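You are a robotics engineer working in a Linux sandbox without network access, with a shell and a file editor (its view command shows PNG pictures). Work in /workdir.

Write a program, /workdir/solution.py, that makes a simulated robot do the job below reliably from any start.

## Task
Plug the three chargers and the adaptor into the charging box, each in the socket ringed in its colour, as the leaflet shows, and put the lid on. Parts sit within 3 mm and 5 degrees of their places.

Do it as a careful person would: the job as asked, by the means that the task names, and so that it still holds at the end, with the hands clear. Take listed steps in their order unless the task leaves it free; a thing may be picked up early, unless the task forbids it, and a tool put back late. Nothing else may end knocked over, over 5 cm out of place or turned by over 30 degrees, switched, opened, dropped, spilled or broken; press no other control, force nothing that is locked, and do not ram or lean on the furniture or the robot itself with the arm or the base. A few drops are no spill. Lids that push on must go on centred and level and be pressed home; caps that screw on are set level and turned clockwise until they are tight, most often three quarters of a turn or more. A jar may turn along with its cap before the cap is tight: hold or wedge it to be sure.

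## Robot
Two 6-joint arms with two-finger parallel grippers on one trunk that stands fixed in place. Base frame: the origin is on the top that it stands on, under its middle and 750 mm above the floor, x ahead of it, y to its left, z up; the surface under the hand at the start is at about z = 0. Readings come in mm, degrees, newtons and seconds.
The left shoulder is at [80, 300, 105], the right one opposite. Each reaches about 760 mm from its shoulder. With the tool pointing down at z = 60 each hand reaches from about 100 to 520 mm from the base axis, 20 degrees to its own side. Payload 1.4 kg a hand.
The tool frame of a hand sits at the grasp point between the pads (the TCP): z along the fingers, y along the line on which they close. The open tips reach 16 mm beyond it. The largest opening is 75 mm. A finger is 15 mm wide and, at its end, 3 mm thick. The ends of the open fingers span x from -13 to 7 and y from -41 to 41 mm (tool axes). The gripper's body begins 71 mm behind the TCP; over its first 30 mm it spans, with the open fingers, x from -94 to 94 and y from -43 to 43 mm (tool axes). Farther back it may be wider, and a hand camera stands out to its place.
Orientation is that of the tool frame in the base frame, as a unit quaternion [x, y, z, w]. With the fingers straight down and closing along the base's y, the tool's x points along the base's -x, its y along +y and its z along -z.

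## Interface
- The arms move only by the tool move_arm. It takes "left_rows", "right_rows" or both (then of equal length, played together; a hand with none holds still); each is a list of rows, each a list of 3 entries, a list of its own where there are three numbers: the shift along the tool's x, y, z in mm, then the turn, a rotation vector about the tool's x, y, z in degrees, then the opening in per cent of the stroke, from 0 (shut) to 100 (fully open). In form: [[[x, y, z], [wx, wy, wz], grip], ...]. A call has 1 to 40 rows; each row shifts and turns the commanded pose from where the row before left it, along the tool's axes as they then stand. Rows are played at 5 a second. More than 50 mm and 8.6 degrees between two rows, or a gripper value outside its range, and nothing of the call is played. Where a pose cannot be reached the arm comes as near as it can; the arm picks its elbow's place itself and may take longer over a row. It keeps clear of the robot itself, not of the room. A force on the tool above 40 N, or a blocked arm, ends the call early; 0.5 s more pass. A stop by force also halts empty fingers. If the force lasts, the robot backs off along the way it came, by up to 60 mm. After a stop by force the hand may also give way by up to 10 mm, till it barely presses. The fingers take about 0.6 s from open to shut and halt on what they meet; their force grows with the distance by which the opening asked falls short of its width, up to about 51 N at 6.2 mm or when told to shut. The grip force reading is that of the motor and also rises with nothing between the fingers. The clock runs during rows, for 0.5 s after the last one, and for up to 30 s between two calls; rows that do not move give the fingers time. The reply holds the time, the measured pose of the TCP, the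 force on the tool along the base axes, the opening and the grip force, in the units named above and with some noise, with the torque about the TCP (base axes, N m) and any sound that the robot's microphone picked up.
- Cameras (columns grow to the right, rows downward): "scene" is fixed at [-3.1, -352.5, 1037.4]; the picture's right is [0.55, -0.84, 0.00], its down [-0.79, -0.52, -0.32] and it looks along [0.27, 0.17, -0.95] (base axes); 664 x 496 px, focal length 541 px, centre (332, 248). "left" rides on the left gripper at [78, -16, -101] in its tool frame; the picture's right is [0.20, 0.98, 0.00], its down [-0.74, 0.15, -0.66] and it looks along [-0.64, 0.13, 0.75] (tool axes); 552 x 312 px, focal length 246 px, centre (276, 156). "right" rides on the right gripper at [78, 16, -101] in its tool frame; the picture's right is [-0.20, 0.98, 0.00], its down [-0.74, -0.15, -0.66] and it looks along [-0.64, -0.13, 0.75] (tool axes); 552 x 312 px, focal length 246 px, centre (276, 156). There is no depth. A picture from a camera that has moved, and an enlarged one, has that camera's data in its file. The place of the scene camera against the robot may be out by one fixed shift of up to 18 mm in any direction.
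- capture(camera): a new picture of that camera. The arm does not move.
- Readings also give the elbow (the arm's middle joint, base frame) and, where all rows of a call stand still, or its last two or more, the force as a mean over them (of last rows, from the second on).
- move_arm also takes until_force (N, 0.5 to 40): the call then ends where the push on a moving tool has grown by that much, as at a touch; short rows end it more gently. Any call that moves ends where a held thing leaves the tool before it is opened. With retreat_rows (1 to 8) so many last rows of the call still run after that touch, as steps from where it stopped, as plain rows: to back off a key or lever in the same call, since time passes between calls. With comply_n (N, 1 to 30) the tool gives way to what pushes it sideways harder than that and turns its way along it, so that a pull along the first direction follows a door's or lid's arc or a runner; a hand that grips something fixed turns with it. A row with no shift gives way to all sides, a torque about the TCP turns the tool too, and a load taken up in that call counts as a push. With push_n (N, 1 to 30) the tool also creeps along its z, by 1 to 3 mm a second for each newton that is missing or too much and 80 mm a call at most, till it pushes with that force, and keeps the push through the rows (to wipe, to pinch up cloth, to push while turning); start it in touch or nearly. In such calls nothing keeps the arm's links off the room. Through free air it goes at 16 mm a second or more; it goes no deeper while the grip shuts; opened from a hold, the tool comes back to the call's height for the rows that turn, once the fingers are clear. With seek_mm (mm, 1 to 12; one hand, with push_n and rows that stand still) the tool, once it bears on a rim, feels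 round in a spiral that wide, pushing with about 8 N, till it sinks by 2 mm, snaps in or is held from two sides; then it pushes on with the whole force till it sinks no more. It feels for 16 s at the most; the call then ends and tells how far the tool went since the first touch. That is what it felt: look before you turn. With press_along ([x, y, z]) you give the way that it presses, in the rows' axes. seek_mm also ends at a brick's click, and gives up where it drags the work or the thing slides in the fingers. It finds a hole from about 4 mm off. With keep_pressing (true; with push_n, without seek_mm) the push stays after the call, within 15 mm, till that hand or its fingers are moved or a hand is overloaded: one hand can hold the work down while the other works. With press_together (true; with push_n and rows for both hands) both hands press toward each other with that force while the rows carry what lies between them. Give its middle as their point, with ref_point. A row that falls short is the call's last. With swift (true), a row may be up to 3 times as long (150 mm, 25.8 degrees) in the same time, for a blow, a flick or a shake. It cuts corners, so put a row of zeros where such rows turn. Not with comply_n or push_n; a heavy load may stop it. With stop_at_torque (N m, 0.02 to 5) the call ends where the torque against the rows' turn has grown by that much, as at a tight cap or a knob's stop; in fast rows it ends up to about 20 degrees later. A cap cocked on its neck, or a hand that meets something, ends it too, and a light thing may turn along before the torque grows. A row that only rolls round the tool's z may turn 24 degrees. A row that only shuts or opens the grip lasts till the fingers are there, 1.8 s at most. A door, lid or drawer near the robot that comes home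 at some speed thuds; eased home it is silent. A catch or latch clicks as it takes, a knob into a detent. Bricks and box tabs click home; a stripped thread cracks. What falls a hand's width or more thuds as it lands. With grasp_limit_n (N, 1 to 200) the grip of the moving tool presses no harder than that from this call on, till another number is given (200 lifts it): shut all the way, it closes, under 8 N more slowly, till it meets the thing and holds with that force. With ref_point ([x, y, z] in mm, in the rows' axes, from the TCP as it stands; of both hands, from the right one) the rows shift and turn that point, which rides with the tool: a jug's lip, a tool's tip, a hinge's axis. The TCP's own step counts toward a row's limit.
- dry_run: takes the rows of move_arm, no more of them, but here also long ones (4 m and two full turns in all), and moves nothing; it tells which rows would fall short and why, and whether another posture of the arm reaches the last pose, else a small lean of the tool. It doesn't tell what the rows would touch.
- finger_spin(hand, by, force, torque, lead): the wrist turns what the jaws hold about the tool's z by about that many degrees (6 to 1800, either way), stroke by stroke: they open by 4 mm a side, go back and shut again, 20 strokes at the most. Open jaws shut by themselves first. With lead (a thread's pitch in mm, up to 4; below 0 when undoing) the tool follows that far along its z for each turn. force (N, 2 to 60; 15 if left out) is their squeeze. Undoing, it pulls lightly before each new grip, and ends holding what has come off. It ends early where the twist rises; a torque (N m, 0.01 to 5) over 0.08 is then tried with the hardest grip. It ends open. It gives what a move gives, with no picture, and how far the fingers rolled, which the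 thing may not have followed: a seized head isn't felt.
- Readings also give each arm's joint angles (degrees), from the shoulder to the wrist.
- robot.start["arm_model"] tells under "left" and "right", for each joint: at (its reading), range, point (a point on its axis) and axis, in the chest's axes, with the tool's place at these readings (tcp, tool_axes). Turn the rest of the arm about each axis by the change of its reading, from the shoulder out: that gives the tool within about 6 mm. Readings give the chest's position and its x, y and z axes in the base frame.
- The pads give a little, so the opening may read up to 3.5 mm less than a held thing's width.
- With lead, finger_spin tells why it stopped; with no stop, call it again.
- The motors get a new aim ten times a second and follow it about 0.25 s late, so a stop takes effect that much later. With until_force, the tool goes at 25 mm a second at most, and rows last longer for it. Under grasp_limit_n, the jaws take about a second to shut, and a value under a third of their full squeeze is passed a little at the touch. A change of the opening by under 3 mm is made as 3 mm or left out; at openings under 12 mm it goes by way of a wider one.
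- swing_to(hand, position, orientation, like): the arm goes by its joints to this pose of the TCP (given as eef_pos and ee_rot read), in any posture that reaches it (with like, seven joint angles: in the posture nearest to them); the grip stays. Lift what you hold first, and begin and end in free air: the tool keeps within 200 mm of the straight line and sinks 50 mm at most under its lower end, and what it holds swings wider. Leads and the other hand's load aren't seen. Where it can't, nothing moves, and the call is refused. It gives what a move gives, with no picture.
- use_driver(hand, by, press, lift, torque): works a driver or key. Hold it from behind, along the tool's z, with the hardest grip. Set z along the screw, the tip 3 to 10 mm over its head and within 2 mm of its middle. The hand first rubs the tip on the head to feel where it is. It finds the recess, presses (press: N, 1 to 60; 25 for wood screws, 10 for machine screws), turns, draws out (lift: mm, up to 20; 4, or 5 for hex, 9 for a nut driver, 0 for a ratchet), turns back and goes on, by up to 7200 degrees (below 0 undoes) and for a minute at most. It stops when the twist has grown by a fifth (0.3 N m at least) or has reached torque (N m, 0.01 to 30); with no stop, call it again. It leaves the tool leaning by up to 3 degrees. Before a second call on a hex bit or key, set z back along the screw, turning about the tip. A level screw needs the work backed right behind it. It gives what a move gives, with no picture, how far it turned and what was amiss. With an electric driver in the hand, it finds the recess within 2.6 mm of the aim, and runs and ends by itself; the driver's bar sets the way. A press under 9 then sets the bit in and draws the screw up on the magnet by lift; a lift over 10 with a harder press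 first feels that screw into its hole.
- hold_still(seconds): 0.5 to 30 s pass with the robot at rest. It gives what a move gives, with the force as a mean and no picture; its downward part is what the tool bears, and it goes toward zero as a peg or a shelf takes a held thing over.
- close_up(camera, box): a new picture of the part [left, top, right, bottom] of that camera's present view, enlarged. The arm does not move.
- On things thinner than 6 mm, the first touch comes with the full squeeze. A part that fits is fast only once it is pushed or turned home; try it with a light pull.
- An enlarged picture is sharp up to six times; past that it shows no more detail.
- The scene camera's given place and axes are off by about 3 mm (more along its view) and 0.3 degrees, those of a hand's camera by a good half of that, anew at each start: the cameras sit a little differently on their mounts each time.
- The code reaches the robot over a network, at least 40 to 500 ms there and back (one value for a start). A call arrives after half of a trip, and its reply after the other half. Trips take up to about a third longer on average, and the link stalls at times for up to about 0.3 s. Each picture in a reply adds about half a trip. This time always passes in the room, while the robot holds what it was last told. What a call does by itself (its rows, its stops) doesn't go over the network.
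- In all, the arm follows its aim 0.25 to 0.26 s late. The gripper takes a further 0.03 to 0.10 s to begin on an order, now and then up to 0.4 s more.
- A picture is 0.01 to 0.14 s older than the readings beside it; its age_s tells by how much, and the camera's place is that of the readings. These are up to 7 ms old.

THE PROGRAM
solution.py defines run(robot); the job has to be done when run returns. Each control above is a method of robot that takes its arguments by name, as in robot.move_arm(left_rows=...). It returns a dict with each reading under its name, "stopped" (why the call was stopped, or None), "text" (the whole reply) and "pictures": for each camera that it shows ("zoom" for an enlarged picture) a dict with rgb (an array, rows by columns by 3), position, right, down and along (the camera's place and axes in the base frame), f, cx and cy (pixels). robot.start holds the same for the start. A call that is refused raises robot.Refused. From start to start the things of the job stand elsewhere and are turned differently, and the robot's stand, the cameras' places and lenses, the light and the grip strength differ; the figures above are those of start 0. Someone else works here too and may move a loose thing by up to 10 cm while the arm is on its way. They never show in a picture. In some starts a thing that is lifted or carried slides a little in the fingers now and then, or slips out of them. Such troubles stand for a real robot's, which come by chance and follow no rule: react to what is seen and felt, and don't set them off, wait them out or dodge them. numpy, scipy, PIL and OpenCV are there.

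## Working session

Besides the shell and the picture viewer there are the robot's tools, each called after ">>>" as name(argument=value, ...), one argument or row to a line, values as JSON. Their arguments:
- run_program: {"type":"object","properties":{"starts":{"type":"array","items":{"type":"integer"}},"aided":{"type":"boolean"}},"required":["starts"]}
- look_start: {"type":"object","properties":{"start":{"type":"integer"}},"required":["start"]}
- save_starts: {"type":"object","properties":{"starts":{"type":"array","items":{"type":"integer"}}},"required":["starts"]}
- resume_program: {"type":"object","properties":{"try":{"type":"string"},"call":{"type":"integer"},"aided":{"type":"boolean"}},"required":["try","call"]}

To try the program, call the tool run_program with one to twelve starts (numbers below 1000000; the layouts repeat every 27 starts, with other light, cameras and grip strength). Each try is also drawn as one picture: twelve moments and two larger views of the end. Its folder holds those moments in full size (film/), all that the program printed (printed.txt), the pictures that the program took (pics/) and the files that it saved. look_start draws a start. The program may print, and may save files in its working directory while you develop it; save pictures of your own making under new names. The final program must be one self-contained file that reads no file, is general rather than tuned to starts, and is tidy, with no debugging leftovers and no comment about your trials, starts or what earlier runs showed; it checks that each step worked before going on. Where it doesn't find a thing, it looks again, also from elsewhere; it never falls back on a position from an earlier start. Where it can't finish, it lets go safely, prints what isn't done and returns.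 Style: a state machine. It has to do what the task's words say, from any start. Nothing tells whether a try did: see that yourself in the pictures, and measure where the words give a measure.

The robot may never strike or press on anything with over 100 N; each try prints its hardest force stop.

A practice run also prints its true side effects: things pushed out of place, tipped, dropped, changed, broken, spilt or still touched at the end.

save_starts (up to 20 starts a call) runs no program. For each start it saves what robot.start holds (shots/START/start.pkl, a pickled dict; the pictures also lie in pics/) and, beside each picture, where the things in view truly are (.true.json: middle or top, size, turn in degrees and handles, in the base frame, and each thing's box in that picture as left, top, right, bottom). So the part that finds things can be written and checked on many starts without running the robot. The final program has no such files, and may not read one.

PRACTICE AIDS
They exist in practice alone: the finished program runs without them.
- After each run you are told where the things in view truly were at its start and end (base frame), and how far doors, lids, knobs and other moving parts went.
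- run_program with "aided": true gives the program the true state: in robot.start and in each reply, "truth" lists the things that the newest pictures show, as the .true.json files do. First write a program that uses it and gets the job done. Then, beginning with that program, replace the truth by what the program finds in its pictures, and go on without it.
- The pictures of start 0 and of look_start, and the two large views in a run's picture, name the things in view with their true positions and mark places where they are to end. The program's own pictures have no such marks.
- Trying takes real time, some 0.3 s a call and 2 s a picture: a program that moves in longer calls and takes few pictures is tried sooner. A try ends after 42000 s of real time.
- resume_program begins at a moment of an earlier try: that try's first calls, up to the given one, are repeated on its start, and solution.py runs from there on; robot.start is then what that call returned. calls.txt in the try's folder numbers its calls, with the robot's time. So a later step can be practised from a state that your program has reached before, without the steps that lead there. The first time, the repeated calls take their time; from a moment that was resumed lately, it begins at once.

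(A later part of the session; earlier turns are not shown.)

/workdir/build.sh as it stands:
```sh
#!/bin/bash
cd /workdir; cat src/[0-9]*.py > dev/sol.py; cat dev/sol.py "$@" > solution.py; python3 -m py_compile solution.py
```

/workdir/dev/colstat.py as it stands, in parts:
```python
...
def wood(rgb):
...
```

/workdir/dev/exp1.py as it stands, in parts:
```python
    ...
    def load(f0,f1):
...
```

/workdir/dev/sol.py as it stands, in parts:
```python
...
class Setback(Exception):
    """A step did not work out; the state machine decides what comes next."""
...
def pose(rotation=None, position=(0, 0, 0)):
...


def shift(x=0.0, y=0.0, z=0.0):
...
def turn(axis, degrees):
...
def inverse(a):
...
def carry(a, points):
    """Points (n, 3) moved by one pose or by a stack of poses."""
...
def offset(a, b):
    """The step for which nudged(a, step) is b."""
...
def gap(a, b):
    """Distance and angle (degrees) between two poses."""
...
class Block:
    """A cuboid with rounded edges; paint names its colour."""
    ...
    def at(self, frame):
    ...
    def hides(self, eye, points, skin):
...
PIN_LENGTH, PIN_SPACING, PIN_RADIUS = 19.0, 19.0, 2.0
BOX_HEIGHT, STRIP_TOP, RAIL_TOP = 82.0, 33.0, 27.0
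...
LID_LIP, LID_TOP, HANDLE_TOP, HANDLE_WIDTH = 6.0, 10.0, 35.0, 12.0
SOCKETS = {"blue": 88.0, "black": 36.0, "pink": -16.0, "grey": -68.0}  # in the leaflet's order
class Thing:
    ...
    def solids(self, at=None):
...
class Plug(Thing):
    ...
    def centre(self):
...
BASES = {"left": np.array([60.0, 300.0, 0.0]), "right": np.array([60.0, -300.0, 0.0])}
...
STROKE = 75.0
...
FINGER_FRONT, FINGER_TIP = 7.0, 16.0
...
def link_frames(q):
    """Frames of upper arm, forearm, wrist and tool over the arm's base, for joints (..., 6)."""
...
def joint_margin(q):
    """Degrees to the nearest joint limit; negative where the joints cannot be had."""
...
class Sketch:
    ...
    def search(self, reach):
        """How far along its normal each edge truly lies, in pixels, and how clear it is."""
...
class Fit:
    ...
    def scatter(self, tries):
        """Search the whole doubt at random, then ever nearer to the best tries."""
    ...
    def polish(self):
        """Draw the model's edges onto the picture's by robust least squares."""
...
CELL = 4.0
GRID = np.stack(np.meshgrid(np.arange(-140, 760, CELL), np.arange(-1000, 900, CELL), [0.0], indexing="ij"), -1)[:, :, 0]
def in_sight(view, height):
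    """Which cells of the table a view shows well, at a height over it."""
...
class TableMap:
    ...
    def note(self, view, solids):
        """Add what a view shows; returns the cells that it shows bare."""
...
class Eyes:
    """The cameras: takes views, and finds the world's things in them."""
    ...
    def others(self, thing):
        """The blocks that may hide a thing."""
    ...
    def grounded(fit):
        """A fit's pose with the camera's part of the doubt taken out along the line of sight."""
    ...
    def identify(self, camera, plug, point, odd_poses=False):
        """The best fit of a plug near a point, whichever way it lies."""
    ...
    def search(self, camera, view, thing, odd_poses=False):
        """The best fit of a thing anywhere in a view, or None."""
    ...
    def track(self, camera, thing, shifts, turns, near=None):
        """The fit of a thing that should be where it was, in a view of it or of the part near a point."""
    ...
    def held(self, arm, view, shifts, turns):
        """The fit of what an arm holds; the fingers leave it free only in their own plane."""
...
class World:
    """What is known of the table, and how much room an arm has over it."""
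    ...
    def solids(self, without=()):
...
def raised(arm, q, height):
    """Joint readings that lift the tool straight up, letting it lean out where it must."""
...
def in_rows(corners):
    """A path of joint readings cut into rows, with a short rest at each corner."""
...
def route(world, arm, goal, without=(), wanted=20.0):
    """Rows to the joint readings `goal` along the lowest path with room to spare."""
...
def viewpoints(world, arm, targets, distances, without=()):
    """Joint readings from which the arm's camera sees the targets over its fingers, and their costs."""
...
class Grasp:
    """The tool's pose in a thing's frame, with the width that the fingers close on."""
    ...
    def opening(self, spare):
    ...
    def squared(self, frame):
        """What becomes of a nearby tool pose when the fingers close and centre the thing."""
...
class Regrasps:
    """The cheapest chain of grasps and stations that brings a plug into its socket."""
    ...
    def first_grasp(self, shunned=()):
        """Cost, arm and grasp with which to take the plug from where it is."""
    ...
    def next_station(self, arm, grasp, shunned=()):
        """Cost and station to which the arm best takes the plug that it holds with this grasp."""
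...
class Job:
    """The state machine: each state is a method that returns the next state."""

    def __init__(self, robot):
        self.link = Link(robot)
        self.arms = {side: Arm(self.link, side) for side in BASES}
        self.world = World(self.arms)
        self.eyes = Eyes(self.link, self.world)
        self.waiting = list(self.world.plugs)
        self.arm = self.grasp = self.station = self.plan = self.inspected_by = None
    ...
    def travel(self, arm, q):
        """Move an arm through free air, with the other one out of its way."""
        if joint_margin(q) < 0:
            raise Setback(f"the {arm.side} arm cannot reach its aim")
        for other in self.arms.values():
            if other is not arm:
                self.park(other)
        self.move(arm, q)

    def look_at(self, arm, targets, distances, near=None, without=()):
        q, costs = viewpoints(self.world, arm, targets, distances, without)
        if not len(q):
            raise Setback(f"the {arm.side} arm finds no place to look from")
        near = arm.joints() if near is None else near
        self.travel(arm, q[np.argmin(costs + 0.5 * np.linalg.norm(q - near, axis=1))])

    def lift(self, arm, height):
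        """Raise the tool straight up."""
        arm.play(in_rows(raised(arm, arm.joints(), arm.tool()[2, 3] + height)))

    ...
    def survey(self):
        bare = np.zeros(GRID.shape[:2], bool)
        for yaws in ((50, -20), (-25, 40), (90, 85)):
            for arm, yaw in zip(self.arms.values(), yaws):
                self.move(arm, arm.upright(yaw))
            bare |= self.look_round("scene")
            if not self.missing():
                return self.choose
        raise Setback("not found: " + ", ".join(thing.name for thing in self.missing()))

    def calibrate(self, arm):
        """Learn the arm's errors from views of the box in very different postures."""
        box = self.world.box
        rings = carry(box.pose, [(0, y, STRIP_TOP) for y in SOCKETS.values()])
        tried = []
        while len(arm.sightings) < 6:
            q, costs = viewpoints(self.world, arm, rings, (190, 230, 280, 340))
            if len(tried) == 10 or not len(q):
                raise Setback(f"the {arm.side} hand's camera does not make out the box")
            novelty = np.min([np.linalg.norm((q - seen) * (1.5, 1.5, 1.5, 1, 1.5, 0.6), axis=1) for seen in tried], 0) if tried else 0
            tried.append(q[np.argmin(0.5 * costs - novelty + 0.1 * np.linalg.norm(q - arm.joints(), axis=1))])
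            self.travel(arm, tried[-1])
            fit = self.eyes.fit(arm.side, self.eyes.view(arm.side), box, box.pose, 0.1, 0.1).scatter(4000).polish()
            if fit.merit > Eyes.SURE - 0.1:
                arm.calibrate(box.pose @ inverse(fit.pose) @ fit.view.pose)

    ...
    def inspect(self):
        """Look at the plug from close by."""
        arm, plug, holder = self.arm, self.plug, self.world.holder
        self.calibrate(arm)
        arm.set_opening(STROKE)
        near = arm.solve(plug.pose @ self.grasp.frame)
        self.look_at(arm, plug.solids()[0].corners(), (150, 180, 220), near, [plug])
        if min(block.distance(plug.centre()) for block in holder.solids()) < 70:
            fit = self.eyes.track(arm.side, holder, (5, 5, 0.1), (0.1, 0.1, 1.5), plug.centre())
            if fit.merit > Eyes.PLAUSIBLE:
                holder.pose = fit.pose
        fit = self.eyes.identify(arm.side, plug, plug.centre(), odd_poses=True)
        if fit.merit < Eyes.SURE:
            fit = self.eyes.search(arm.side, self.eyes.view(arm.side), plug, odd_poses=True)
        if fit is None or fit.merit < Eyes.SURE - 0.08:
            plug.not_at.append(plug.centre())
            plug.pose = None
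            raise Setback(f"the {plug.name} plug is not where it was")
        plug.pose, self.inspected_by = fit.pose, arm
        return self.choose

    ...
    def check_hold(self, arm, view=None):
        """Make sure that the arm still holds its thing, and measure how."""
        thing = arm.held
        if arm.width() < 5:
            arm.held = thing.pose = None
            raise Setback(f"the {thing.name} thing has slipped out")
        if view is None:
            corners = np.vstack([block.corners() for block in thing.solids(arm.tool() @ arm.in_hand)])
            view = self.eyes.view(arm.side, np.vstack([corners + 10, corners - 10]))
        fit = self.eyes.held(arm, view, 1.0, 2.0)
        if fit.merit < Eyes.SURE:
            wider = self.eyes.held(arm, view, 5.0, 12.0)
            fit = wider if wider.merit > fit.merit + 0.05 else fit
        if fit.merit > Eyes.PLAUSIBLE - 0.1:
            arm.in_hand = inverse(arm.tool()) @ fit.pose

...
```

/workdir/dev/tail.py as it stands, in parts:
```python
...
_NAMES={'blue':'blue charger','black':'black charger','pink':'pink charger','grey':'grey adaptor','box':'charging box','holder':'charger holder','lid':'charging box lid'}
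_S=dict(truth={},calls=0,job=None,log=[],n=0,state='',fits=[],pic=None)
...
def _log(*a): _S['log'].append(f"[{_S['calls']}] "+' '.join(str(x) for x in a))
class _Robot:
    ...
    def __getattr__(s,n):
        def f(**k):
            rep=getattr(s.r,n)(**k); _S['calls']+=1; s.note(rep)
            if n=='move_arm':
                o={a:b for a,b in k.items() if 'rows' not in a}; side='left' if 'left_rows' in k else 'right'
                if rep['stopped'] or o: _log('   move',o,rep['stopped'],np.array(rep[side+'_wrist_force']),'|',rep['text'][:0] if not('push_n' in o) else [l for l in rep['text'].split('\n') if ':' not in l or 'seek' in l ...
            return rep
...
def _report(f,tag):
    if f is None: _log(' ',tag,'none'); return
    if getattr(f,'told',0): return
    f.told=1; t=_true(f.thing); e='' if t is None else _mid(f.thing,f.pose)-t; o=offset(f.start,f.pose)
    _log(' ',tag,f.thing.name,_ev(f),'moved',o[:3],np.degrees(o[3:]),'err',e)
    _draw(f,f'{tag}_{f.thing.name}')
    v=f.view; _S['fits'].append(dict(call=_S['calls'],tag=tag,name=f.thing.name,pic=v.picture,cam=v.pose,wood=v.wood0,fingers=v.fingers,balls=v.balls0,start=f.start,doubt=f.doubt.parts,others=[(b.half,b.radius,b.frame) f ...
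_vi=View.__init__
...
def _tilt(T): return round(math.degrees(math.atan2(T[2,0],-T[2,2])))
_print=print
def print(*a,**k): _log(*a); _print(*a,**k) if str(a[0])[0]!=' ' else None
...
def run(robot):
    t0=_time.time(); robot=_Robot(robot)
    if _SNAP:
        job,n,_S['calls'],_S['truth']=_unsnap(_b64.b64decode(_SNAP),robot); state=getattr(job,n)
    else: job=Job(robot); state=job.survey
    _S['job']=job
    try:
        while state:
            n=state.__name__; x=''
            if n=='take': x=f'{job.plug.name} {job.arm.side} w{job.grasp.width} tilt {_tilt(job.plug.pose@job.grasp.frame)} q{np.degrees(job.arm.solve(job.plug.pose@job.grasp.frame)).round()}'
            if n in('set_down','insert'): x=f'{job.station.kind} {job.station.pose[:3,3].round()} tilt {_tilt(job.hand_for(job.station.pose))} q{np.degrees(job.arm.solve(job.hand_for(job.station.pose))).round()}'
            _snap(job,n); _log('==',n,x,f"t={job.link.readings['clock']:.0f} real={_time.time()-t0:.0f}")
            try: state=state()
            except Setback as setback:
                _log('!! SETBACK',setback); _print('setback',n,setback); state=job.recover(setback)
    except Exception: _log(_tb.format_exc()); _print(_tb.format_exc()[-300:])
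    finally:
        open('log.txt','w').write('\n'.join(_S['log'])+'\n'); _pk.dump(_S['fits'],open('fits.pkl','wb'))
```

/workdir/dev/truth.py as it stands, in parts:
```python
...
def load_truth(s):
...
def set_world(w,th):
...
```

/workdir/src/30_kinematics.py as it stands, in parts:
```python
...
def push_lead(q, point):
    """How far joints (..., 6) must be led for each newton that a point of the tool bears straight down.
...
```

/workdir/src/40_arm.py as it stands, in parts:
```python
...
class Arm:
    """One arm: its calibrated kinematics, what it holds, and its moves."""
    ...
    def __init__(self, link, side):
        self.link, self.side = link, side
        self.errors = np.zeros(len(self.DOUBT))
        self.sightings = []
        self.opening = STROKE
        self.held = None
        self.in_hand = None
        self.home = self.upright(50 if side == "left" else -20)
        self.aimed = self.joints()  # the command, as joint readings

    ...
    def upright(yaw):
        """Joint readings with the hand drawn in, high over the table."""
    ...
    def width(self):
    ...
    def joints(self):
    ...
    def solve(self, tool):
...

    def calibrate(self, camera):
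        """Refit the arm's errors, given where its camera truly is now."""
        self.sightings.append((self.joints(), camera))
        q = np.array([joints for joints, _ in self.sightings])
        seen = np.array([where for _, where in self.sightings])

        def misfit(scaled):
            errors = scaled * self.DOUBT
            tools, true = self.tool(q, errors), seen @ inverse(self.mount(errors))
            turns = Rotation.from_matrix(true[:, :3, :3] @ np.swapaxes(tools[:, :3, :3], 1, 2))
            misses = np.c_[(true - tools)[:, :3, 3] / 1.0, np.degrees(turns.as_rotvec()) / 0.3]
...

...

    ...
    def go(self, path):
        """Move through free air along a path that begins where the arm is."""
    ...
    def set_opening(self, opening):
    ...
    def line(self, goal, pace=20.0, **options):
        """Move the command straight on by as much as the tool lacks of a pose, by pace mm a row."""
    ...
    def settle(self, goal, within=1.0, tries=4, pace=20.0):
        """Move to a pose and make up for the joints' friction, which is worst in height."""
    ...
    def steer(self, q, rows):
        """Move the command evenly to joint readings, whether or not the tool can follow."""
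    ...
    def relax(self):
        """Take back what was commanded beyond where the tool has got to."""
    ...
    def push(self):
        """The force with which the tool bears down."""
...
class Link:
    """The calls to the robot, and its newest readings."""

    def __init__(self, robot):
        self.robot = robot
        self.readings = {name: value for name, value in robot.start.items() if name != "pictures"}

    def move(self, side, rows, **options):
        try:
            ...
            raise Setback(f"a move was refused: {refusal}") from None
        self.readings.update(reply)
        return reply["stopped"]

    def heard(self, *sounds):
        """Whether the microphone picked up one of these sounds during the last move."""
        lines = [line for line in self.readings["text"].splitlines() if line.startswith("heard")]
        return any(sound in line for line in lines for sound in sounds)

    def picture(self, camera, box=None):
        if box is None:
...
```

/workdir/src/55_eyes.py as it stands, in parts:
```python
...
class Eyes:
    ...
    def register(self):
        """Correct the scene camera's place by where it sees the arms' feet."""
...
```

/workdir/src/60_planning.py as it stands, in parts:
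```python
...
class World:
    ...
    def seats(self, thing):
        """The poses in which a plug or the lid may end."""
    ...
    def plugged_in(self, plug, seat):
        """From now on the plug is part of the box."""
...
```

```bash
cd /workdir && printf '\n\n' >> src/10_geometry.py && python3 - <<'EOF'
def sub(f,a,b,n=1):
    s=open(f).read(); assert a in s,(f,a); open(f,'w').write(s.replace(a,b,n))
f='src/40_arm.py'
sub(f,'''    def heard(self, *sounds):
        """Whether the microphone picked up one of these sounds during the last move."""
        lines = [line for line in self.readings["text"].splitlines() if line.startswith("heard")]
        return any(sound in line for line in lines for sound in sounds)

''','')
sub(f,'''        self.readings.update(reply)
''','''        self.readings.update(reply)
        self.sounds += "".join(line for line in reply["text"].splitlines() if line.startswith("heard"))
''')
sub(f,'''        self.robot = robot
''','''        self.robot, self.sounds = robot, ""
''')
sub(f,'"""The calls to the robot, and its newest readings."""','"""The calls to the robot, its newest readings, and what it has heard."""')
EOF
cat > src/70_job.py <<'EOF'
# ---------------------------------------------------------------- the job

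class Job:
    """The state machine: each state is a method that returns the next state."""

    PATIENCE = 10  # setbacks with one part before the job is given up
    HARDEST_PUSH = 36.0

    def __init__(self, robot):
        self.link = Link(robot)
        self.arms = {side: Arm(self.link, side) for side in BASES}
        self.world = World(self.arms)
        self.eyes = Eyes(self.link, self.world)
        self.waiting = self.world.plugs + [self.world.lid]
        self.arm = self.grasp = self.station = self.plan = self.inspected_by = None
        self.shunned_grasps, self.shunned_stations, self.setbacks = [], [], 0
        self.unseen = self.lost_at = None

    @property
    def part(self):
        return self.waiting[0]

    # ------------------------------------------------------------ moves

    def move(self, arm, q):
        if joint_margin(q) < 0:
            raise Setback(f"the {arm.side} arm cannot reach its aim")
        arm.go(route(self.world, arm, q))

    def park(self, arm):
        if np.abs(arm.joints() - arm.home).max() > 0.1:
            self.move(arm, arm.home)

    def travel(self, arm, q):
        """Move an arm through free air, with the other one out of its way."""
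        for other in self.arms.values():
            if other is not arm:
                self.park(other)
        self.move(arm, q)

    def look_at(self, arm, targets, distances, near=None, clutter=CLUTTER):
        q, costs = viewpoints(self.world, arm, targets, distances, clutter)
        if not len(q):
            raise Setback(f"the {arm.side} arm finds no place to look from")
        near = arm.joints() if near is None else near
        self.travel(arm, q[np.argmin(costs + 0.5 * np.linalg.norm(q - near, axis=1))])

    def lift(self, arm, height):
        """Raise the tool straight up."""
        arm.go(in_rows(raised(arm, arm.joints(), arm.tool()[2, 3] + height)))

    def hand_for(self, where, above=0.0):
        """The tool's pose that puts what it holds some height above a pose."""
        return shift(z=above) @ where @ inverse(self.arm.in_hand)

    def let_go(self, spare, height):
        arm = self.arm
        arm.relax()
        arm.held.pose = arm.tool() @ arm.in_hand
        arm.set_opening(self.grasp.opening(spare))
        arm.held = None
        self.lift(arm, height)

    # ------------------------------------------------------------ looking round

    def missing(self):
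        world = self.world
        needed = [world.box, world.lid] + [world.holder] * bool(world.plugs) + world.plugs[::-1]
        return [thing for thing in needed if thing.pose is None]

    def lose(self, thing, what):
        self.lost_at, thing.pose = thing.centre(), None
        raise Setback(f"the {thing.name} part {what}")

    def look_round(self, camera):
        """Search one view for all that is missing; returns the view and the cells that it shows bare."""
        view = self.eyes.view(camera)

        def find(things):
            for thing in things:
                if fit := self.eyes.search(camera, view, thing, odd_poses=self.lost_at is not None):
                    thing.pose = self.eyes.grounded(fit)

        find([thing for thing in self.missing() if not isinstance(thing, Plug)])
        bare = self.world.table.note(view, self.eyes.others(None))
        find([thing for thing in self.missing() if isinstance(thing, Plug)])
        return view, bare

    def begin(self):
        self.eyes.register()
        return self.survey

    def survey(self):
        """Look for what is missing with the scene camera, past the arms in several places."""
        self.unseen = np.ones(GRID.shape[:2], bool)
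        for yaws in ((50, -20), (-25, 40), (90, 85)):
            for arm, yaw in zip(self.arms.values(), yaws):
                self.move(arm, arm.upright(yaw))
            self.unseen &= ~self.look_round("scene")[1]
            if not self.missing():
                return self.choose
        return self.sweep if self.world.box.pose is None else self.scout

    def sweep(self):
        """Look for the box with the hands' cameras, from high over the table."""
        for side, yaw in (("right", 5), ("right", 55), ("left", -55), ("left", -5), ("right", -30), ("left", 40)):
            arm = self.arms[side]
            self.travel(arm, arm.upright(yaw))
            if fit := self.eyes.search(side, self.eyes.view(side), self.world.box):
                self.world.box.pose = self.eyes.grounded(fit)
                return self.scout
        raise Setback("the box is not to be seen")

    def scout(self):
        """Look with the hands' cameras wherever no view has shown bare wood."""
        world = self.world
        near = world.box.centre() if self.lost_at is None else self.lost_at
        reach = np.min([np.linalg.norm(GRID - base, axis=-1) for base in BASES.values()], 0)
        worth = (reach < 640) * (GRID[..., 0] > 0) * np.exp(-(np.linalg.norm(GRID - near, axis=-1) / 320) ** 2)
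        for _ in range(12):
            if not self.missing():
                return self.choose
            wanted = ndimage.binary_opening(self.unseen & (world.table.room(GRID) > 10), iterations=2)
            cell = np.unravel_index(ndimage.gaussian_filter(wanted * worth, 40 / CELL).argmax(), worth.shape)
            around = np.linalg.norm(GRID - GRID[cell], axis=-1)
            targets = GRID[(around < 70) & wanted][::23] + (0, 0, 38)
            self.unseen &= around > 35
            for arm in sorted(self.arms.values(), key=lambda arm: np.linalg.norm(GRID[cell] - BASES[arm.side])):
                if len(targets) and len(viewpoints(world, arm, targets, (240, 300), 60)[0]):
                    self.calibrate(arm)
                    self.look_at(arm, targets, (240, 300), clutter=60)
                    view, bare = self.look_round(arm.side)
                    seen = in_sight(view, 20) & (np.linalg.norm(GRID - view.eye, axis=-1) < 380)
                    for wall in world.box.solids()[:4]:
                        seen[seen] &= ~wall.hides(view.eye, GRID[seen] + (0, 0, 20), 0.0)
                    self.unseen &= ~bare & ~ndimage.binary_erosion(seen, iterations=5)
                    break
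        if self.missing():
            for thing in self.missing():
                thing.not_at = []
            raise Setback("not found: " + ", ".join(thing.name for thing in self.missing()))
        return self.choose

    def calibrate(self, arm):
        """Learn the arm's errors from views of the box in very different postures."""
        box = self.world.box
        rings = carry(box.pose, [(0, y, STRIP_TOP) for y in SOCKETS.values()])
        tried = []
        while len(arm.sightings) < 6:
            q, costs = viewpoints(self.world, arm, rings, (190, 230, 280, 340))
            if len(tried) - len(arm.sightings) == 4 or not len(q):
                arm.forget()
                self.lose(box, f"is not made out by the {arm.side} hand's camera")
            novelty = np.min([np.linalg.norm((q - seen) * (1.5, 1.5, 1.5, 1, 1.5, 0.6), axis=1) for seen in tried], 0) if tried else 0
            tried.append(q[np.argmin(0.5 * costs - novelty + 0.1 * np.linalg.norm(q - arm.joints(), axis=1))])
            self.travel(arm, tried[-1])
            fit = self.eyes.fit(arm.side, self.eyes.view(arm.side), box, box.pose, 0.1, 0.1).scatter(4000).polish()
            if fit.merit > Eyes.SURE - 0.1:
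                arm.calibrate(box.pose @ inverse(fit.pose) @ fit.view.pose)

    def follow(self, thing, shifts, turns, near=None):
        """Bring a thing's pose up to date in the hand's camera, if it is still there."""
        fit = self.eyes.track(self.arm.side, thing, (shifts, shifts, 0.3), (0.3, 0.3, turns), near)
        if fit.merit < Eyes.PLAUSIBLE - 0.05:
            self.lose(thing, "is not where it was")
        thing.pose = fit.pose

    # ------------------------------------------------------------ taking a part

    def choose(self):
        """Plan the way of the next part, and pick the arm that takes it."""
        if not self.waiting:
            return self.finish
        if self.missing():
            return self.survey
        if self.arm and self.arm.held:
            return self.bring
        for with_table in (False, True):
            self.plan = Regrasps(self.world, self.part, with_table)
            cost, self.arm, self.grasp = self.plan.first_grasp(self.shunned_grasps)
            if cost < 11:
                break
        if not np.isfinite(cost):
            raise Setback(f"there is no way to take the {self.part.name} part")
        if self.inspected_by is not self.arm:
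            return self.inspect
        return self.sight_box if self.part is self.world.lid else self.take

    def inspect(self):
        """Look at the part from close by."""
        arm, part, holder = self.arm, self.part, self.world.holder
        self.calibrate(arm)
        arm.set_opening(STROKE)
        near = arm.solve(part.pose @ self.grasp.frame)
        if part is self.world.lid:
            self.look_at(arm, part.solids()[1].corners()[1::2], (240, 290), near)
            self.follow(part, 6, 2)
        else:
            corners = part.solids()[0].corners()
            tips = carry(part.pose, [(s * PIN_SPACING / 2, 0, 3 - PIN_LENGTH) for s in (-1, 1)])
            self.look_at(arm, np.vstack([corners[np.argsort(corners[:, 2])[4:]], tips]), (160, 190, 230), near, 10)
            if min(block.distance(part.centre()) for block in holder.solids()) < 70:
                self.follow(holder, 5, 1.5, part.centre())
            fit = self.eyes.identify(arm.side, part, part.centre(), odd_poses=True)
            if fit.merit < Eyes.SURE - 0.08:
                fit = self.eyes.search(arm.side, self.eyes.view(arm.side), part, odd_poses=True)
            if fit is None or fit.merit < Eyes.SURE - 0.08:
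                part.not_at.append(part.centre())
                self.lose(part, "is not where it was")
            part.pose = fit.pose
        self.inspected_by = arm
        return self.choose

    def sight_box(self):
        """The lid will hide the box: measure it beforehand, from the posture that puts the lid on."""
        _, station = self.plan.next_station(self.arm, self.grasp)
        if station.final:
            hover = shift(z=25) @ station.pose @ self.grasp.frame
            self.travel(self.arm, self.arm.solve(shift(z=20) @ hover))
            self.arm.settle(hover, 1.5, 2, 8)
            self.follow(self.world.box, 2, 0.5)
        return self.take

    def take(self):
        arm, part, grasp = self.arm, self.part, self.grasp
        self.inspected_by = None
        self.shunned_grasps.append((arm.side, grasp.frame))
        tool = part.pose @ grasp.frame
        room = self.world.room(arm, arm.solve(tool), grasp.opening(4.5), [part])[0][0]
        arm.set_opening(grasp.opening(np.clip(2 + room / 2, 3.5, 10)))
        height = max(25, part.corners()[:, 2].max() + 10 - carry(tool, (0, 0, FINGER_TIP))[2])
        self.travel(arm, arm.solve(shift(z=height) @ tool))
        self.follow(part, 2, 2)
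        arm.settle(shift(z=height) @ part.pose @ grasp.frame, 1.2)
        goal = shift(z=1.5) @ part.pose @ grasp.frame
        if arm.line(goal, 5, until_force=14) or arm.tool()[2, 3] > goal[2, 3] + 11:
            raise Setback(f"the fingers met something at the {part.name} part")
        self.follow(part, 1, 1)
        arm.settle(part.pose @ grasp.frame, 1.2, 2)
        arm.in_hand = inverse(grasp.squared(inverse(part.pose) @ arm.tool()))
        arm.set_opening(0)
        if not -5 < arm.width() - grasp.width < 2.5:
            raise Setback(f"the fingers did not close on the {part.name} part")
        arm.held = part
        self.lift(arm, 35)
        self.check_hold()
        self.shunned_grasps.pop()
        return self.bring

    def check_hold(self, view=None):
        """Make sure that the arm still holds its part, and measure how; returns whether it has slid."""
        arm = self.arm
        part, before = arm.held, arm.in_hand
        if arm.width() < self.grasp.width - 7:
            arm.held, part.pose = None, arm.tool() @ before
            self.lose(part, "has slipped out")
        if view is None:
            corners = part.corners(arm.tool() @ before)
            view = self.eyes.view(arm.side, np.vstack([corners + 10, corners - 10]))
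        fit = self.eyes.held(arm, view, 1.0, 2.0)
        if fit.merit < Eyes.SURE:
            wider = self.eyes.held(arm, view, 5.0, 12.0)
            fit = wider if wider.merit > fit.merit + 0.05 else fit
        if fit.merit > Eyes.PLAUSIBLE - 0.1:
            arm.in_hand = inverse(arm.tool()) @ fit.pose
        distance, angle = gap(before, arm.in_hand)
        return distance > 4 or angle > 5

    # ------------------------------------------------------------ putting it down

    def bring(self):
        """Choose where the held part goes next."""
        grasp = Grasp(inverse(self.arm.in_hand), self.grasp.width)
        for with_table in (False, True):
            self.plan = Regrasps(self.world, self.part, with_table)
            cost, self.station = self.plan.next_station(self.arm, grasp, self.shunned_stations)
            if cost < 10:
                break
        if not np.isfinite(cost):
            raise Setback(f"there is no place to take the {self.part.name} part to")
        return {"socket": self.insert, "rim": self.cover}.get(self.station.kind, self.set_down)

    def set_down(self):
        """Stand the held plug in the holder's slot, or lay the held part on the table."""
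        arm, part, holder, where = self.arm, self.part, self.world.holder, self.station.pose
        in_holder = self.station.kind == "holder"
        if in_holder:
            place = inverse(holder.pose) @ where
            spot = carry(where, list(itertools.product((-25, 25), (-12, 12), (1,))))
            self.look_at(arm, spot, (180, 210, 250), arm.solve(self.hand_for(where)))
            self.follow(holder, 6, 1.5)
            where = holder.pose @ place
        self.shunned_stations.append(where)
        self.travel(arm, arm.solve(self.hand_for(where, PIN_LENGTH + 14)))
        if self.check_hold():
            self.shunned_stations.pop()
            return self.bring
        if in_holder:
            fit = self.eyes.track(arm.side, holder, (1, 1, 0.1), (0.1, 0.1, 0.3), where[:3, 3])
            if fit.merit > Eyes.PLAUSIBLE - 0.1:
                holder.pose = fit.pose
            where = holder.pose @ place
        arm.settle(self.hand_for(where, PIN_LENGTH + 5), 0.8)
        arm.line(self.hand_for(where, -5), 2.5, until_force=8)
        if (arm.tool() @ arm.in_hand)[2, 3] > where[2, 3] + 8:
            raise Setback(f"the {part.name} part met something on its way down")
        self.shunned_stations.pop()
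        self.let_go(4.5, 45)
        part.pose = where
        return self.choose

    def aim(self, seat):
        """Measure the held plug and the box in one picture; returns the plug's height over its seat."""
        arm, box = self.arm, self.world.box
        body = arm.held.solids(arm.tool() @ arm.in_hand)[0]
        around = np.vstack([body.corners(), carry(box.pose @ seat, Block((-75, -35, 0), (75, 35, 0)).corners())])
        view = self.eyes.view(arm.side, around)
        self.check_hold(view)
        fit = self.eyes.fit(arm.side, view, box, box.pose, (1.5, 1.5, 0.1), (0.1, 0.1, 0.4)).scatter(900).polish()
        if fit.merit < Eyes.PLAUSIBLE - 0.1:
            self.lose(box, "is not where it was")
        box.pose = fit.pose
        return (inverse(box.pose @ seat) @ arm.tool() @ arm.in_hand)[2, 3]

    def insert(self):
        """Bring the pins into their holes by sight."""
        arm, box = self.arm, self.world.box
        seat, before = inverse(box.pose) @ self.station.pose, arm.in_hand
        self.travel(arm, arm.solve(self.hand_for(box.pose @ seat, PIN_LENGTH + 55)))
        self.aim(seat)
        if gap(before, arm.in_hand)[1] > 5:
            return self.bring
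        arm.settle(self.hand_for(box.pose @ seat, PIN_LENGTH + 52), 1.5, 2)
        arm.settle(self.hand_for(box.pose @ seat, PIN_LENGTH + 22), 1.0, 2, 8)
        heights = (12, 6, 2)
        for aside in ((0, 0), (0, 0), (0, 1.5), (0, -1.5), (1.5, 0), (-1.5, 0)):
            for height in heights:
                self.aim(seat)
                arm.settle(self.hand_for(box.pose @ seat @ shift(*aside), PIN_LENGTH + height), 0.8, 3, 5)
            self.link.sounds = ""
            arm.line(self.hand_for(box.pose @ seat @ shift(*aside)), 3, until_force=10)
            if self.aim(seat) < PIN_LENGTH - 3:
                return self.push_home
            self.lift(arm, 18)
            heights = (6, 2)
        raise Setback(f"the {self.part.name} plug does not find its holes")

    def bear_down(self, hardest, sound):
        """Push the held part straight down, ever harder, till a sound is heard; then ease off."""
        arm = self.arm
        rest, lead, force = arm.aimed, push_lead(arm.joints(), arm.in_hand[:3, 3]), 0.0
        while sound not in self.link.sounds and arm.push() < hardest - 2 and force < 1.7 * hardest:
            force += min(8, 1.2 * (hardest - arm.push()))
            if arm.steer(rest + force * lead, 4):
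                return
        arm.steer(rest, 6)

    def push_home(self):
        """Push the plug till it snaps in, straightening it between tries."""
        arm, plug, box = self.arm, self.part, self.world.box
        seat = inverse(box.pose) @ self.station.pose
        for lean in (None, turn("x", 2), turn("x", -2), turn("y", 2), turn("y", -2)):
            if lean is not None:
                arm.line(self.hand_for(box.pose @ seat @ lean), 3)
            self.bear_down(self.HARDEST_PUSH, "snap")
            if "snap" in self.link.sounds:
                break
        self.let_go(2.5, 70)
        plug.pose = box.pose @ seat
        fit = self.eyes.track(arm.side, plug, (0.5, 0.5, 4), 1.0)
        print("   seated?", "snap" in self.link.sounds, offset(plug.pose, fit.pose)[:3])
        self.world.plugged_in(plug, seat)
        return self.next_part

    def cover(self):
        """Lower the lid onto the box and press it home."""
        arm, lid, where = self.arm, self.part, self.station.pose
        self.travel(arm, arm.solve(self.hand_for(where, 45)))
        if self.check_hold():
            return self.bring
        arm.settle(self.hand_for(where, 25), 1.5, 2, 8)
        self.check_hold()
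        arm.settle(self.hand_for(where, LID_LIP + 8), 0.6, 4, 5)
        self.link.sounds = ""
        arm.line(self.hand_for(where, -3), 3, until_force=10)
        print("   lid down", offset(where, arm.tool() @ arm.in_hand))
        self.bear_down(25, "click")
        print("   lid pressed", offset(where, arm.tool() @ arm.in_hand), self.link.sounds)
        self.let_go(8, 60)
        lid.pose = where
        return self.next_part

    def next_part(self):
        self.waiting.pop(0)
        self.shunned_grasps, self.shunned_stations, self.setbacks = [], [], 0
        return self.choose

    # ------------------------------------------------------------ setbacks and the end

    def recover(self, setback):
        """The state that follows a setback."""
        self.setbacks += 1
        self.inspected_by = None
        if self.setbacks <= self.PATIENCE:
            return self.withdraw
        print(f"Giving up: {setback}.")
        return self.give_up if self.setbacks == self.PATIENCE + 1 else self.report

    def withdraw(self):
        """Get the hands clear of whatever they were at."""
        for arm in self.arms.values():
            arm.relax()
            if arm.held is None and arm.opening == 0:
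                arm.set_opening(max(arm.width(), self.grasp.width) + 9)
            self.lift(arm, max(0, 130 - arm.tool()[2, 3]))
            if arm.held is not None:
                self.check_hold()
        return self.choose

    def give_up(self):
        """Lay down what is in the hand."""
        arm = self.arm
        if arm and arm.held:
            plan = Regrasps(self.world, self.part, with_table=True)
            plan.remaining = np.array([np.inf if station.final else 0 for station in plan.stations])
            cost, station = plan.next_station(arm, Grasp(inverse(arm.in_hand), self.grasp.width))
            if np.isfinite(cost):
                self.travel(arm, arm.solve(self.hand_for(station.pose, 35)))
            lowest = arm.held.corners(arm.tool() @ arm.in_hand)[:, 2].min()
            arm.line(shift(z=-lowest - 5) @ arm.tool(), 4, until_force=6)
            self.let_go(4.5, 60)
        return self.finish

    def finish(self):
        for arm in self.arms.values():
            self.park(arm)
        return self.report

    def report(self):
        if self.waiting:
            print("Not done: " + ", ".join(f"the {part.name} part" for part in self.waiting) + ".")
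        return None


def run(robot):
    job = Job(robot)
    state = job.begin
    while state:
        try:
            state = state()
        except Setback as setback:
            state = job.recover(setback)
EOF
python3 - <<'EOF'
def sub(f,a,b,n=1):
    s=open(f).read(); assert a in s,(f,a); open(f,'w').write(s.replace(a,b,n))
sub('/workdir/src/40_arm.py','''        self.errors = np.zeros(len(self.DOUBT))
        self.sightings = []
        self.opening''','''        self.errors, self.sightings = np.zeros(len(self.DOUBT)), []
        self.opening''')
sub('/workdir/src/40_arm.py','''    def calibrate(self, camera):''','''    def forget(self):
        self.errors, self.sightings = np.zeros(len(self.DOUBT)), []

    def calibrate(self, camera):''')
f='/workdir/dev/tail.py'
sub(f,"state=job.survey","state=job.begin")
sub(f,"{job.plug.name} {job.arm.side} w{job.grasp.width} tilt {_tilt(job.plug.pose@job.grasp.frame)} q{np.degrees(job.arm.solve(job.plug.pose@job.grasp.frame)).round()}","{job.part.name} {job.arm.side} w{job.grasp.width} tilt {_tilt(job.part.pose@job.grasp.frame)} q{np.degrees(job.arm.solve(job.part.pose@job.grasp.frame)).round()}")
sub(f,"('set_down','insert')","('set_down','insert','cover')")
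s=open(f).read(); a=s.index("                if rep['stopped'] or o:"); b=s.index("            return rep")
s=s[:a]+'''                txt=[l for l in rep['text'].split('\\n') if not l.startswith(('left','right','chest','clock'))]
                if rep['stopped'] or o or txt or abs(rep[side+'_wrist_force'][2])>9: _log('   move',o,np.array(rep[side+'_wrist_force']),np.array(rep[side+'_ft_torque'])*10,txt)
'''+s[b:]
s=s.replace("def _print_dummy","")
s=s.replace("'err',e)","'err',e,*(['true',_S['truth'][_NAMES[f.thing.name]]['centre'],_S['truth'][_NAMES[f.thing.name]].get('tilt')] if f.held and t is not None else []))")
s=s.replace("_log('!! SETBACK',setback); _print('setback',n,setback)","_log('!! SETBACK',setback); _print('setback',n,setback,end='; ')")
open(f,'w').write(s)
EOF
cat > dev/fake.py <<'EOF'
import sys,json,pickle,time; sys.path.insert(0,'/workdir/dev')
import sol; from sol import *
np.set_printoptions(precision=1,suppress=True,linewidth=170)
from truth import *
class FakeTable:
    def __init__(s): pass
    def room(s,p):
        far=np.where(p[...,1]>s.leaf[1]-210-40,s.leaf[0]-100,700)
        return np.minimum((far+.42*p[...,2]-p[...,0])*.92,p[...,1]-(s.box[1]-570))
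    def is_bare(s,p): return True
    def bare_spots(s,r): return np.array([(x,y) for x in range(0,600,20) for y in range(int(s.box[1])-500,int(s.box[1])+300,20)],float)
sol.TableMap=FakeTable
class FL:
    def __init__(s,st): s.readings=dict(st)
def setq(arm,q):
    T=pose(None,BASES[arm.side])@link_frames(q)[3]; arm.link.readings[arm.side+'_eef_pos']=T[:3,3]; arm.link.readings[arm.side+'_ee_rot']=Rotation.from_matrix(T[:3,:3]).as_quat(); arm.aimed=q
def tilt(T): return round(math.degrees(math.atan2(T[2,0],-T[2,2])))
def setup(s):
    st=pickle.load(open(f'/workdir/shots/{s}/start.pkl','rb')); link=FL(st); arms={a:Arm(link,a) for a in BASES}; w=World(arms)
    th=load_truth(s); set_world(w,th); w.table.box=th['charging box']['centre']; w.table.leaf=th.get('leaflet0',{'centre':[w.table.box[0]+320,w.table.box[1]+50]})['centre']
    for a in arms.values(): setq(a,a.home)
    return w,arms
EOF
cat > dev/plantest.py <<'EOF'
from fake import *
for s in map(int,sys.argv[1:]):
    w,arms=setup(s)
    out=f'{s} by{w.table.box[1]:.0f}:'; t0=time.time()
    for p in w.plugs+[w.lid]:
        if p.pose is None: out+=f' |{p.name[:3]} ?'; continue
        out+=f' |{p.name[:3]}'
        for k in range(5):
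            r=Regrasps(w,p,False); c,arm,g=r.first_grasp()
            if c>11: r=Regrasps(w,p,True); c,arm,g=r.first_grasp()
            if not np.isfinite(c): out+=' NONE'; p.pose=w.seats(p)[0]; break
            c2,stn=r.next_station(arm,g)
            out+=(f'({c:.0f})' if k==0 else '')+f" {arm.side[0].upper()}{'' if p is w.lid else 'W' if g.width==p.size[0] else 'T'}{tilt(p.pose@g.frame)}>{stn.kind[0]}{tilt(stn.pose@g.frame)}"; p.pose=stn.pose
            if stn.final: break
    print(out,f'{time.time()-t0:.0f}s',flush=True)
EOF
./build.sh dev/tail.py && cd dev && (python3 plantest.py $(seq 0 2 26) > /tmp/p0.txt & python3 plantest.py $(seq 1 2 26) > /tmp/p1.txt; wait; sort -n /tmp/p0.txt /tmp/p1.txt)
```

```text
0 by-120: |blu(3) RW-14>s-14 |bla(9) RW-44>h46 RW-14>s-14 |pin(13) LW-28>t-28 RW-48>h42 RW-14>s-14 |gre(12) RW12>t0 RW-48>h42 RT-22>s-22 |lid(3) R-8>r-8 10s
1 by-20: |blu(3) RW-14>s-14 |bla(7) RW-44>h46 RW-14>s-14 |pin(12) LW0>t0 RW-48>h42 RW-14>s-14 |gre(13) RW-8>t-8 RW-48>h42 RT-22>s-22 |lid(3) L-12>r-12 13s
2 by-320: |blu(11) RW-8>t-8 RW36>h-54 RW-14>s-14 |bla(11) RW-48>h42 RW-6>s-6 |pin(9) RW-48>h42 RT-22>s-22 |gre(14) RW-4>t-4 RW36>h-54 RW-14>s-14 |lid(3) R-4>r-4 13s
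3 by80: |blu(13) LW-12>t-12 RW-48>h42 LW-22>s-22 |bla(11) RW0>t0 RW-48>h42 RW-18>s-18 |pin(12) LW-12>t-12 RW-48>h42 RW-14>s-14 |gre(9) RW37>h-58 LT-26>s-26 |lid(3) L-4>r-4 22s
4 by80: |blu(13) RW-4>t-4 RW36>h-54 LW-18>s-18 |bla(7) RW-44>h46 RW-18>s-18 |pin(8) RW-44>h46 RW-14>s-14 |gre(12) RW0>t0 RW-48>h42 LT-26>s-26 |lid(3) L-4>r-4 17s
5 by80: |blu(4) LW-26>s-26 |bla(7) RW28>h-62 LW-14>s-14 |pin(4) RW-14>s-14 |gre(13) LW-16>t-16 LW36>h-54 RT-22>s-22 |lid(3) L-4>r-4 12s
6 by80: |blu(8) RW-44>h46 LW-22>s-22 |bla(7) RW-44>h46 RW-18>s-18 |pin(12) RW-12>t-12 RW-44>h46 RW-14>s-14 |gre(9) RW32>h-58 LT-26>s-26 |lid(3) L-4>r-4 13s
7 by80: |blu(10) RW-40>h50 RT-22>s-22 |bla(7) RW36>h-54 LW-18>s-18 |pin(8) RW-48>h42 RW-14>s-14 |gre(12) RW0>t0 RW-44>h46 LT-26>s-26 |lid(3) L-4>r-4 13s
8 by-120: |blu(12) RW-8>t-8 RW36>h-54 RW-14>s-14 |bla(11) RW-4>t-4 RW36>h-54 RW-14>s-14 |pin NONE |gre(8) RW36>h-54 RT-22>s-22 |lid(3) R-12>r-12 20s
9 by-320: |blu(12) RW0>t0 RW36>h-54 RW-14>s-14 |bla(12) RW-12>t-12 RW36>h-54 RW-14>s-14 |pin(12) RW-4>t-4 RW36>h-54 RW-14>s-14 |gre(9) RW32>h-58 RT-10>s-10 |lid(3) R0>r0 11s
10 by80: |blu(12) LW-4>t-4 RW-44>h46 LW-18>s-18 |bla(11) RW-12>t-12 RW-48>h42 LW-18>s-18 |pin(8) RW-40>h50 RW-14>s-14 |gre(11) RW-40>h50 LT-26>s-26 |lid(3) L-4>r-4 20s
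11 by-120: |blu(12) RW-4>t-4 RW36>h-54 RW-14>s-14 |bla(12) RW0>t0 RW-48>h42 RW-14>s-14 |pin(12) RW-8>t-8 RW-48>h42 RW-14>s-14 |gre(9) RW-52>h38 RT-22>s-22 |lid(3) R-4>r-4 20s
12 by80: |blu(12) RW0>t0 RW-44>h46 LW-18>s-18 |bla(11) LW0>t0 RW-48>h42 RW-18>s-18 |pin(8) RW28>h-62 RW-14>s-14 |gre(13) LW-8>t-8 LW36>h-54 RT-22>s-22 |lid(3) L-4>r-4 20s
13 by-320: |blu(12) RW-4>t-4 RW36>h-54 RW-14>s-14 |bla(7) RW36>h-54 RW-14>s-14 |pin ? |gre ? |lid(3) R0>r0 5s
14 by-320: |blu(12) RW0>t0 RW36>h-54 RW-14>s-14 |bla(7) RW36>h-54 RW-14>s-14 |pin(12) RW-4>t-4 RW36>h-54 RW-14>s-14 |gre(15) RW10>t0 RW36>h-54 RT-18>s-18 |lid(3) R0>r0 15s
15 by80: |blu(12) LW4>t4 RW-48>h42 LW-18>s-18 |bla NONE |pin(14) RW-36>t-36 RW36>h-54 RW-14>s-14 |gre(12) RW0>t0 RW-48>h42 LT-26>s-26 |lid(3) L-4>r-4 24s
16 by-320: |blu(3) RW-14>s-14 |bla(12) RW0>t0 RW36>h-54 RW-6>s-6 |pin(13) RW-8>t-8 RW36>h-54 RT-22>s-22 |gre(4) RT-22>s-22 |lid(3) R-4>r-4 6s
17 by80: |blu(9) RW-44>h46 RT-22>s-22 |bla(12) LW-4>t-4 RW-48>h42 RW-18>s-18 |pin(12) LW-12>t-12 LW36>h-54 RW-14>s-14 |gre(12) RW0>t0 RW-48>h42 LT-26>s-26 |lid(3) L-4>r-4 22s
18 by-320: |blu(7) RW36>h-54 RW-14>s-14 |bla(7) RW32>h-58 RW-14>s-14 |pin(12) RW-12>t-12 RW36>h-54 RW-14>s-14 |gre(13) RW4>t4 RW36>h-54 RT-10>s-10 |lid(3) R0>r0 10s
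19 by-120: |blu(8) RW36>h-54 RW-14>s-14 |bla(11) RW0>t0 RW36>h-54 RW-14>s-14 |pin(12) RW-4>t-4 RW36>h-54 RW-14>s-14 |gre(13) RW-16>t-16 RW36>h-54 RT-22>s-22 |lid(3) L-20>r-20 19s
20 by80: |blu(13) RW-12>t-12 RW36>h-54 LW-22>s-22 |bla(11) RW-4>t-4 RW-48>h42 RW-18>s-18 |pin(14) RW0>t0 RW-48>h42 RW-14>s-14 |gre(9) RW36>h-54 LT-26>s-26 |lid(3) L-4>r-4 24s
21 by-220: |blu(12) RW-4>t-4 RW36>h-54 RW-14>s-14 |bla(8) RW-48>h42 RW-14>s-14 |pin(4) RW-14>s-14 |gre(13) LW-20>t-20 RW36>h-54 RT-18>s-18 |lid(3) R-4>r-4 12s
22 by-320: |blu(3) RW-14>s-14 |bla(11) RW0>t0 RW36>h-54 RW-14>s-14 |pin(8) RW32>h-58 RW-14>s-14 |gre(10) RW-48>h42 RT-10>s-10 |lid(3) R0>r0 7s
23 by80: |blu(8) RW-48>h42 LW-22>s-22 |bla(7) RW36>h-54 RW-18>s-18 |pin(12) LW0>t0 RW36>h-54 RW-14>s-14 |gre(9) RW-44>h46 LT-26>s-26 |lid(3) L-4>r-4 15s
24 by80: |blu(12) RW-8>t-8 RW32>h-58 LW-18>s-18 |bla(12) LW-12>t-12 LW36>h-54 RW-18>s-18 |pin(12) RW-8>t-8 RW36>h-54 RW-14>s-14 |gre(9) RW32>h-58 LT-26>s-26 |lid(3) L-4>r-4 23s
25 by30: |blu(14) RW-48>t-48 RW36>h-54 RW-14>s-14 |bla(8) RW28>h-62 RW-14>s-14 |pin(9) LW28>h-62 RW-14>s-14 |gre(13) RW-8>t-8 LW32>h-58 RT-22>s-22 |lid(3) L-4>r-4 17s
26 by-420: |blu(11) RW-8>t-8 RW36>h-54 RW-14>s-14 |bla(11) RW-8>t-8 RW36>h-54 RW-14>s-14 |pin(13) RW-16>t-16 RW36>h-54 RW-14>s-14 |gre(14) RW-12>t-12 RW36>h-54 RW-14>s-14 |lid(3) R-4>r-4 12s
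```

>>> run_program(
  starts=[1],
  aided=true,
)

```text
start 1: the program ran to its end; ended at 0 s after 1 calls; force stops 0; side effects: none; picture: runs/018_start1/film.png
truly, at the start (base frame, mm): blue charger middle [458.0, -254.0, 35.0], turned -174.0 degrees; black charger middle [141.0, 32.0, 17.0], turned 17.0 degrees; pink charger middle [149.0, -67.0, 14.0], turned 107.0 degrees; grey adaptor middle [381.0, 46.0, 20.0], turned -68.0 degrees; charging box lid middle [338.0, 211.0, 18.0], turned 178.0 degrees; battery cover middle [350.0, 350.0, 8.0], turned -105.0 degrees; charger holder middle [343.0, -267.0, 14.0], turned -84.0 degrees; camera body middle [337.0, 434.0, 18.0], turned -78.0 degrees; charging box cord middle [543.0, -248.0, 21.0]; camera battery middle [230.0, 360.0, 14.0], turned -15.0 degrees; charging box plug middle [687.0, -320.0, 160.0], turned -90.0 degrees; charging box middle [270.0, -20.0, 41.0], turned -90.0 degrees; leaflet middle [598.0, 35.0, 133.0], turned -89.0 degrees; leaflet middle [559.0, 590.0, 133.0], turned -90.0 degrees
truly, at the end (base frame, mm): blue charger middle [458.0, -254.0, 35.0], turned -174.0 degrees; black charger middle [141.0, 32.0, 17.0], turned 17.0 degrees; pink charger middle [149.0, -67.0, 14.0], turned 107.0 degrees; grey adaptor middle [381.0, 46.0, 20.0], turned -68.0 degrees; charging box lid middle [338.0, 211.0, 18.0], turned 178.0 degrees; battery cover middle [350.0, 350.0, 8.0], turned -105.0 degrees; charger holder middle [343.0, -267.0, 14.0], turned -84.0 degrees; camera body middle [337.0, 434.0, 18.0], turned -78.0 degrees; charging box cord middle [543.0, -248.0, 21.0]; camera battery middle [230.0, 360.0, 14.0], turned -15.0 degrees; charging box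 plug middle [687.0, -320.0, 160.0], turned -90.0 degrees; charging box middle [270.0, -20.0, 41.0], turned -90.0 degrees; leaflet middle [598.0, 35.0, 133.0], turned -89.0 degrees; leaflet middle [559.0, 590.0, 133.0], turned -90.0 degrees
 line 1877, in _report
    f.told=1; t=_true(f.thing); e='' if t is None else _mid(f.thing,f.pose)-t; o=offset(f.start,f.pose)
                ~~~~~^^^^^^^^^
  File "solution.py", line 1847, in _true
    t=_S['truth'].get(_NAMES[thing.name])
                      ~~~~~~^^^^^^^^^^^^
KeyError: 'feet'
```

```bash
cd /workdir && sed -i "s/t=_S\['truth'\].get(_NAMES\[thing.name\])/t=_S['truth'].get(_NAMES.get(thing.name))/; s/truth=_S\['truth'\].get(_NAMES\[f.thing.name\])/truth=_S['truth'].get(_NAMES.get(f.thing.name))/" dev/tail.py && ./build.sh dev/tail.py
```

```text
(no output)
```

>>> run_program(
  starts=[1],
  aided=true,
)

```text
start 1: the program ran to its end; ended at 355 s after 170 calls; force stops 0; side effects: none; picture: runs/019_start1/film.png
truly, at the start (base frame, mm): blue charger middle [458.0, -254.0, 35.0], turned -174.0 degrees; black charger middle [141.0, 32.0, 17.0], turned 17.0 degrees; pink charger middle [149.0, -67.0, 14.0], turned 107.0 degrees; grey adaptor middle [381.0, 46.0, 20.0], turned -68.0 degrees; charging box lid middle [338.0, 211.0, 18.0], turned 178.0 degrees; battery cover middle [350.0, 350.0, 8.0], turned -105.0 degrees; charger holder middle [343.0, -267.0, 14.0], turned -84.0 degrees; camera body middle [337.0, 434.0, 18.0], turned -78.0 degrees; charging box cord middle [543.0, -248.0, 21.0]; camera battery middle [230.0, 360.0, 14.0], turned -15.0 degrees; charging box plug middle [687.0, -320.0, 160.0], turned -90.0 degrees; charging box middle [270.0, -20.0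, 41.0], turned -90.0 degrees; leaflet middle [598.0, 35.0, 133.0], turned -89.0 degrees; leaflet middle [559.0, 590.0, 133.0], turned -90.0 degrees
truly, at the end (base frame, mm): blue charger middle [270.0, 68.0, 42.0], turned 90.0 degrees; black charger middle [139.0, 31.0, 17.0], turned 17.0 degrees; pink charger middle [149.0, -67.0, 14.0], turned 107.0 degrees; grey adaptor middle [381.0, 46.0, 20.0], turned -68.0 degrees; charging box lid middle [338.0, 211.0, 18.0], turned 178.0 degrees; steel thumb nut middle [225.0, 450.0, 8.0], turned 90.0 degrees; camera battery middle [230.0, 360.0, 14.0], turned -15.0 degrees; charger holder middle [343.0, -267.0, 14.0], turned -84.0 degrees; camera body middle [337.0, 434.0, 18.0], turned -78.0 degrees; battery cover middle [350.0, 350.0, 8.0], turned -105.0 degrees; charging box cord middle [543.0, -248.0, 21.0]; charging box middle [270.0, -20.0, 41.0], turned -90.0 degrees; leaflet middle [559.0, 590.0, 133.0], turned -90.0 degrees; charging box plug middle [687.0, -320.0, 160.0], turned -90.0 degrees
setback take the black part is not where it was; setback take the black part is not where it was; setback take the black part is not where it was; setback choose there is no way to take the black part; setback choose there is no way to take the black part; setback choose there is no way to take the black part; setback choose there is no way to take the black part; setback choose there is no way to take the black part; setback choose there is no way to take the black part; setback choose there is no way to take the black part; setback choose there is no way to take the black part; Giving up: there is no way to take the black part.
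Not done: the black part, the pink part, the grey part, the lid part.
```

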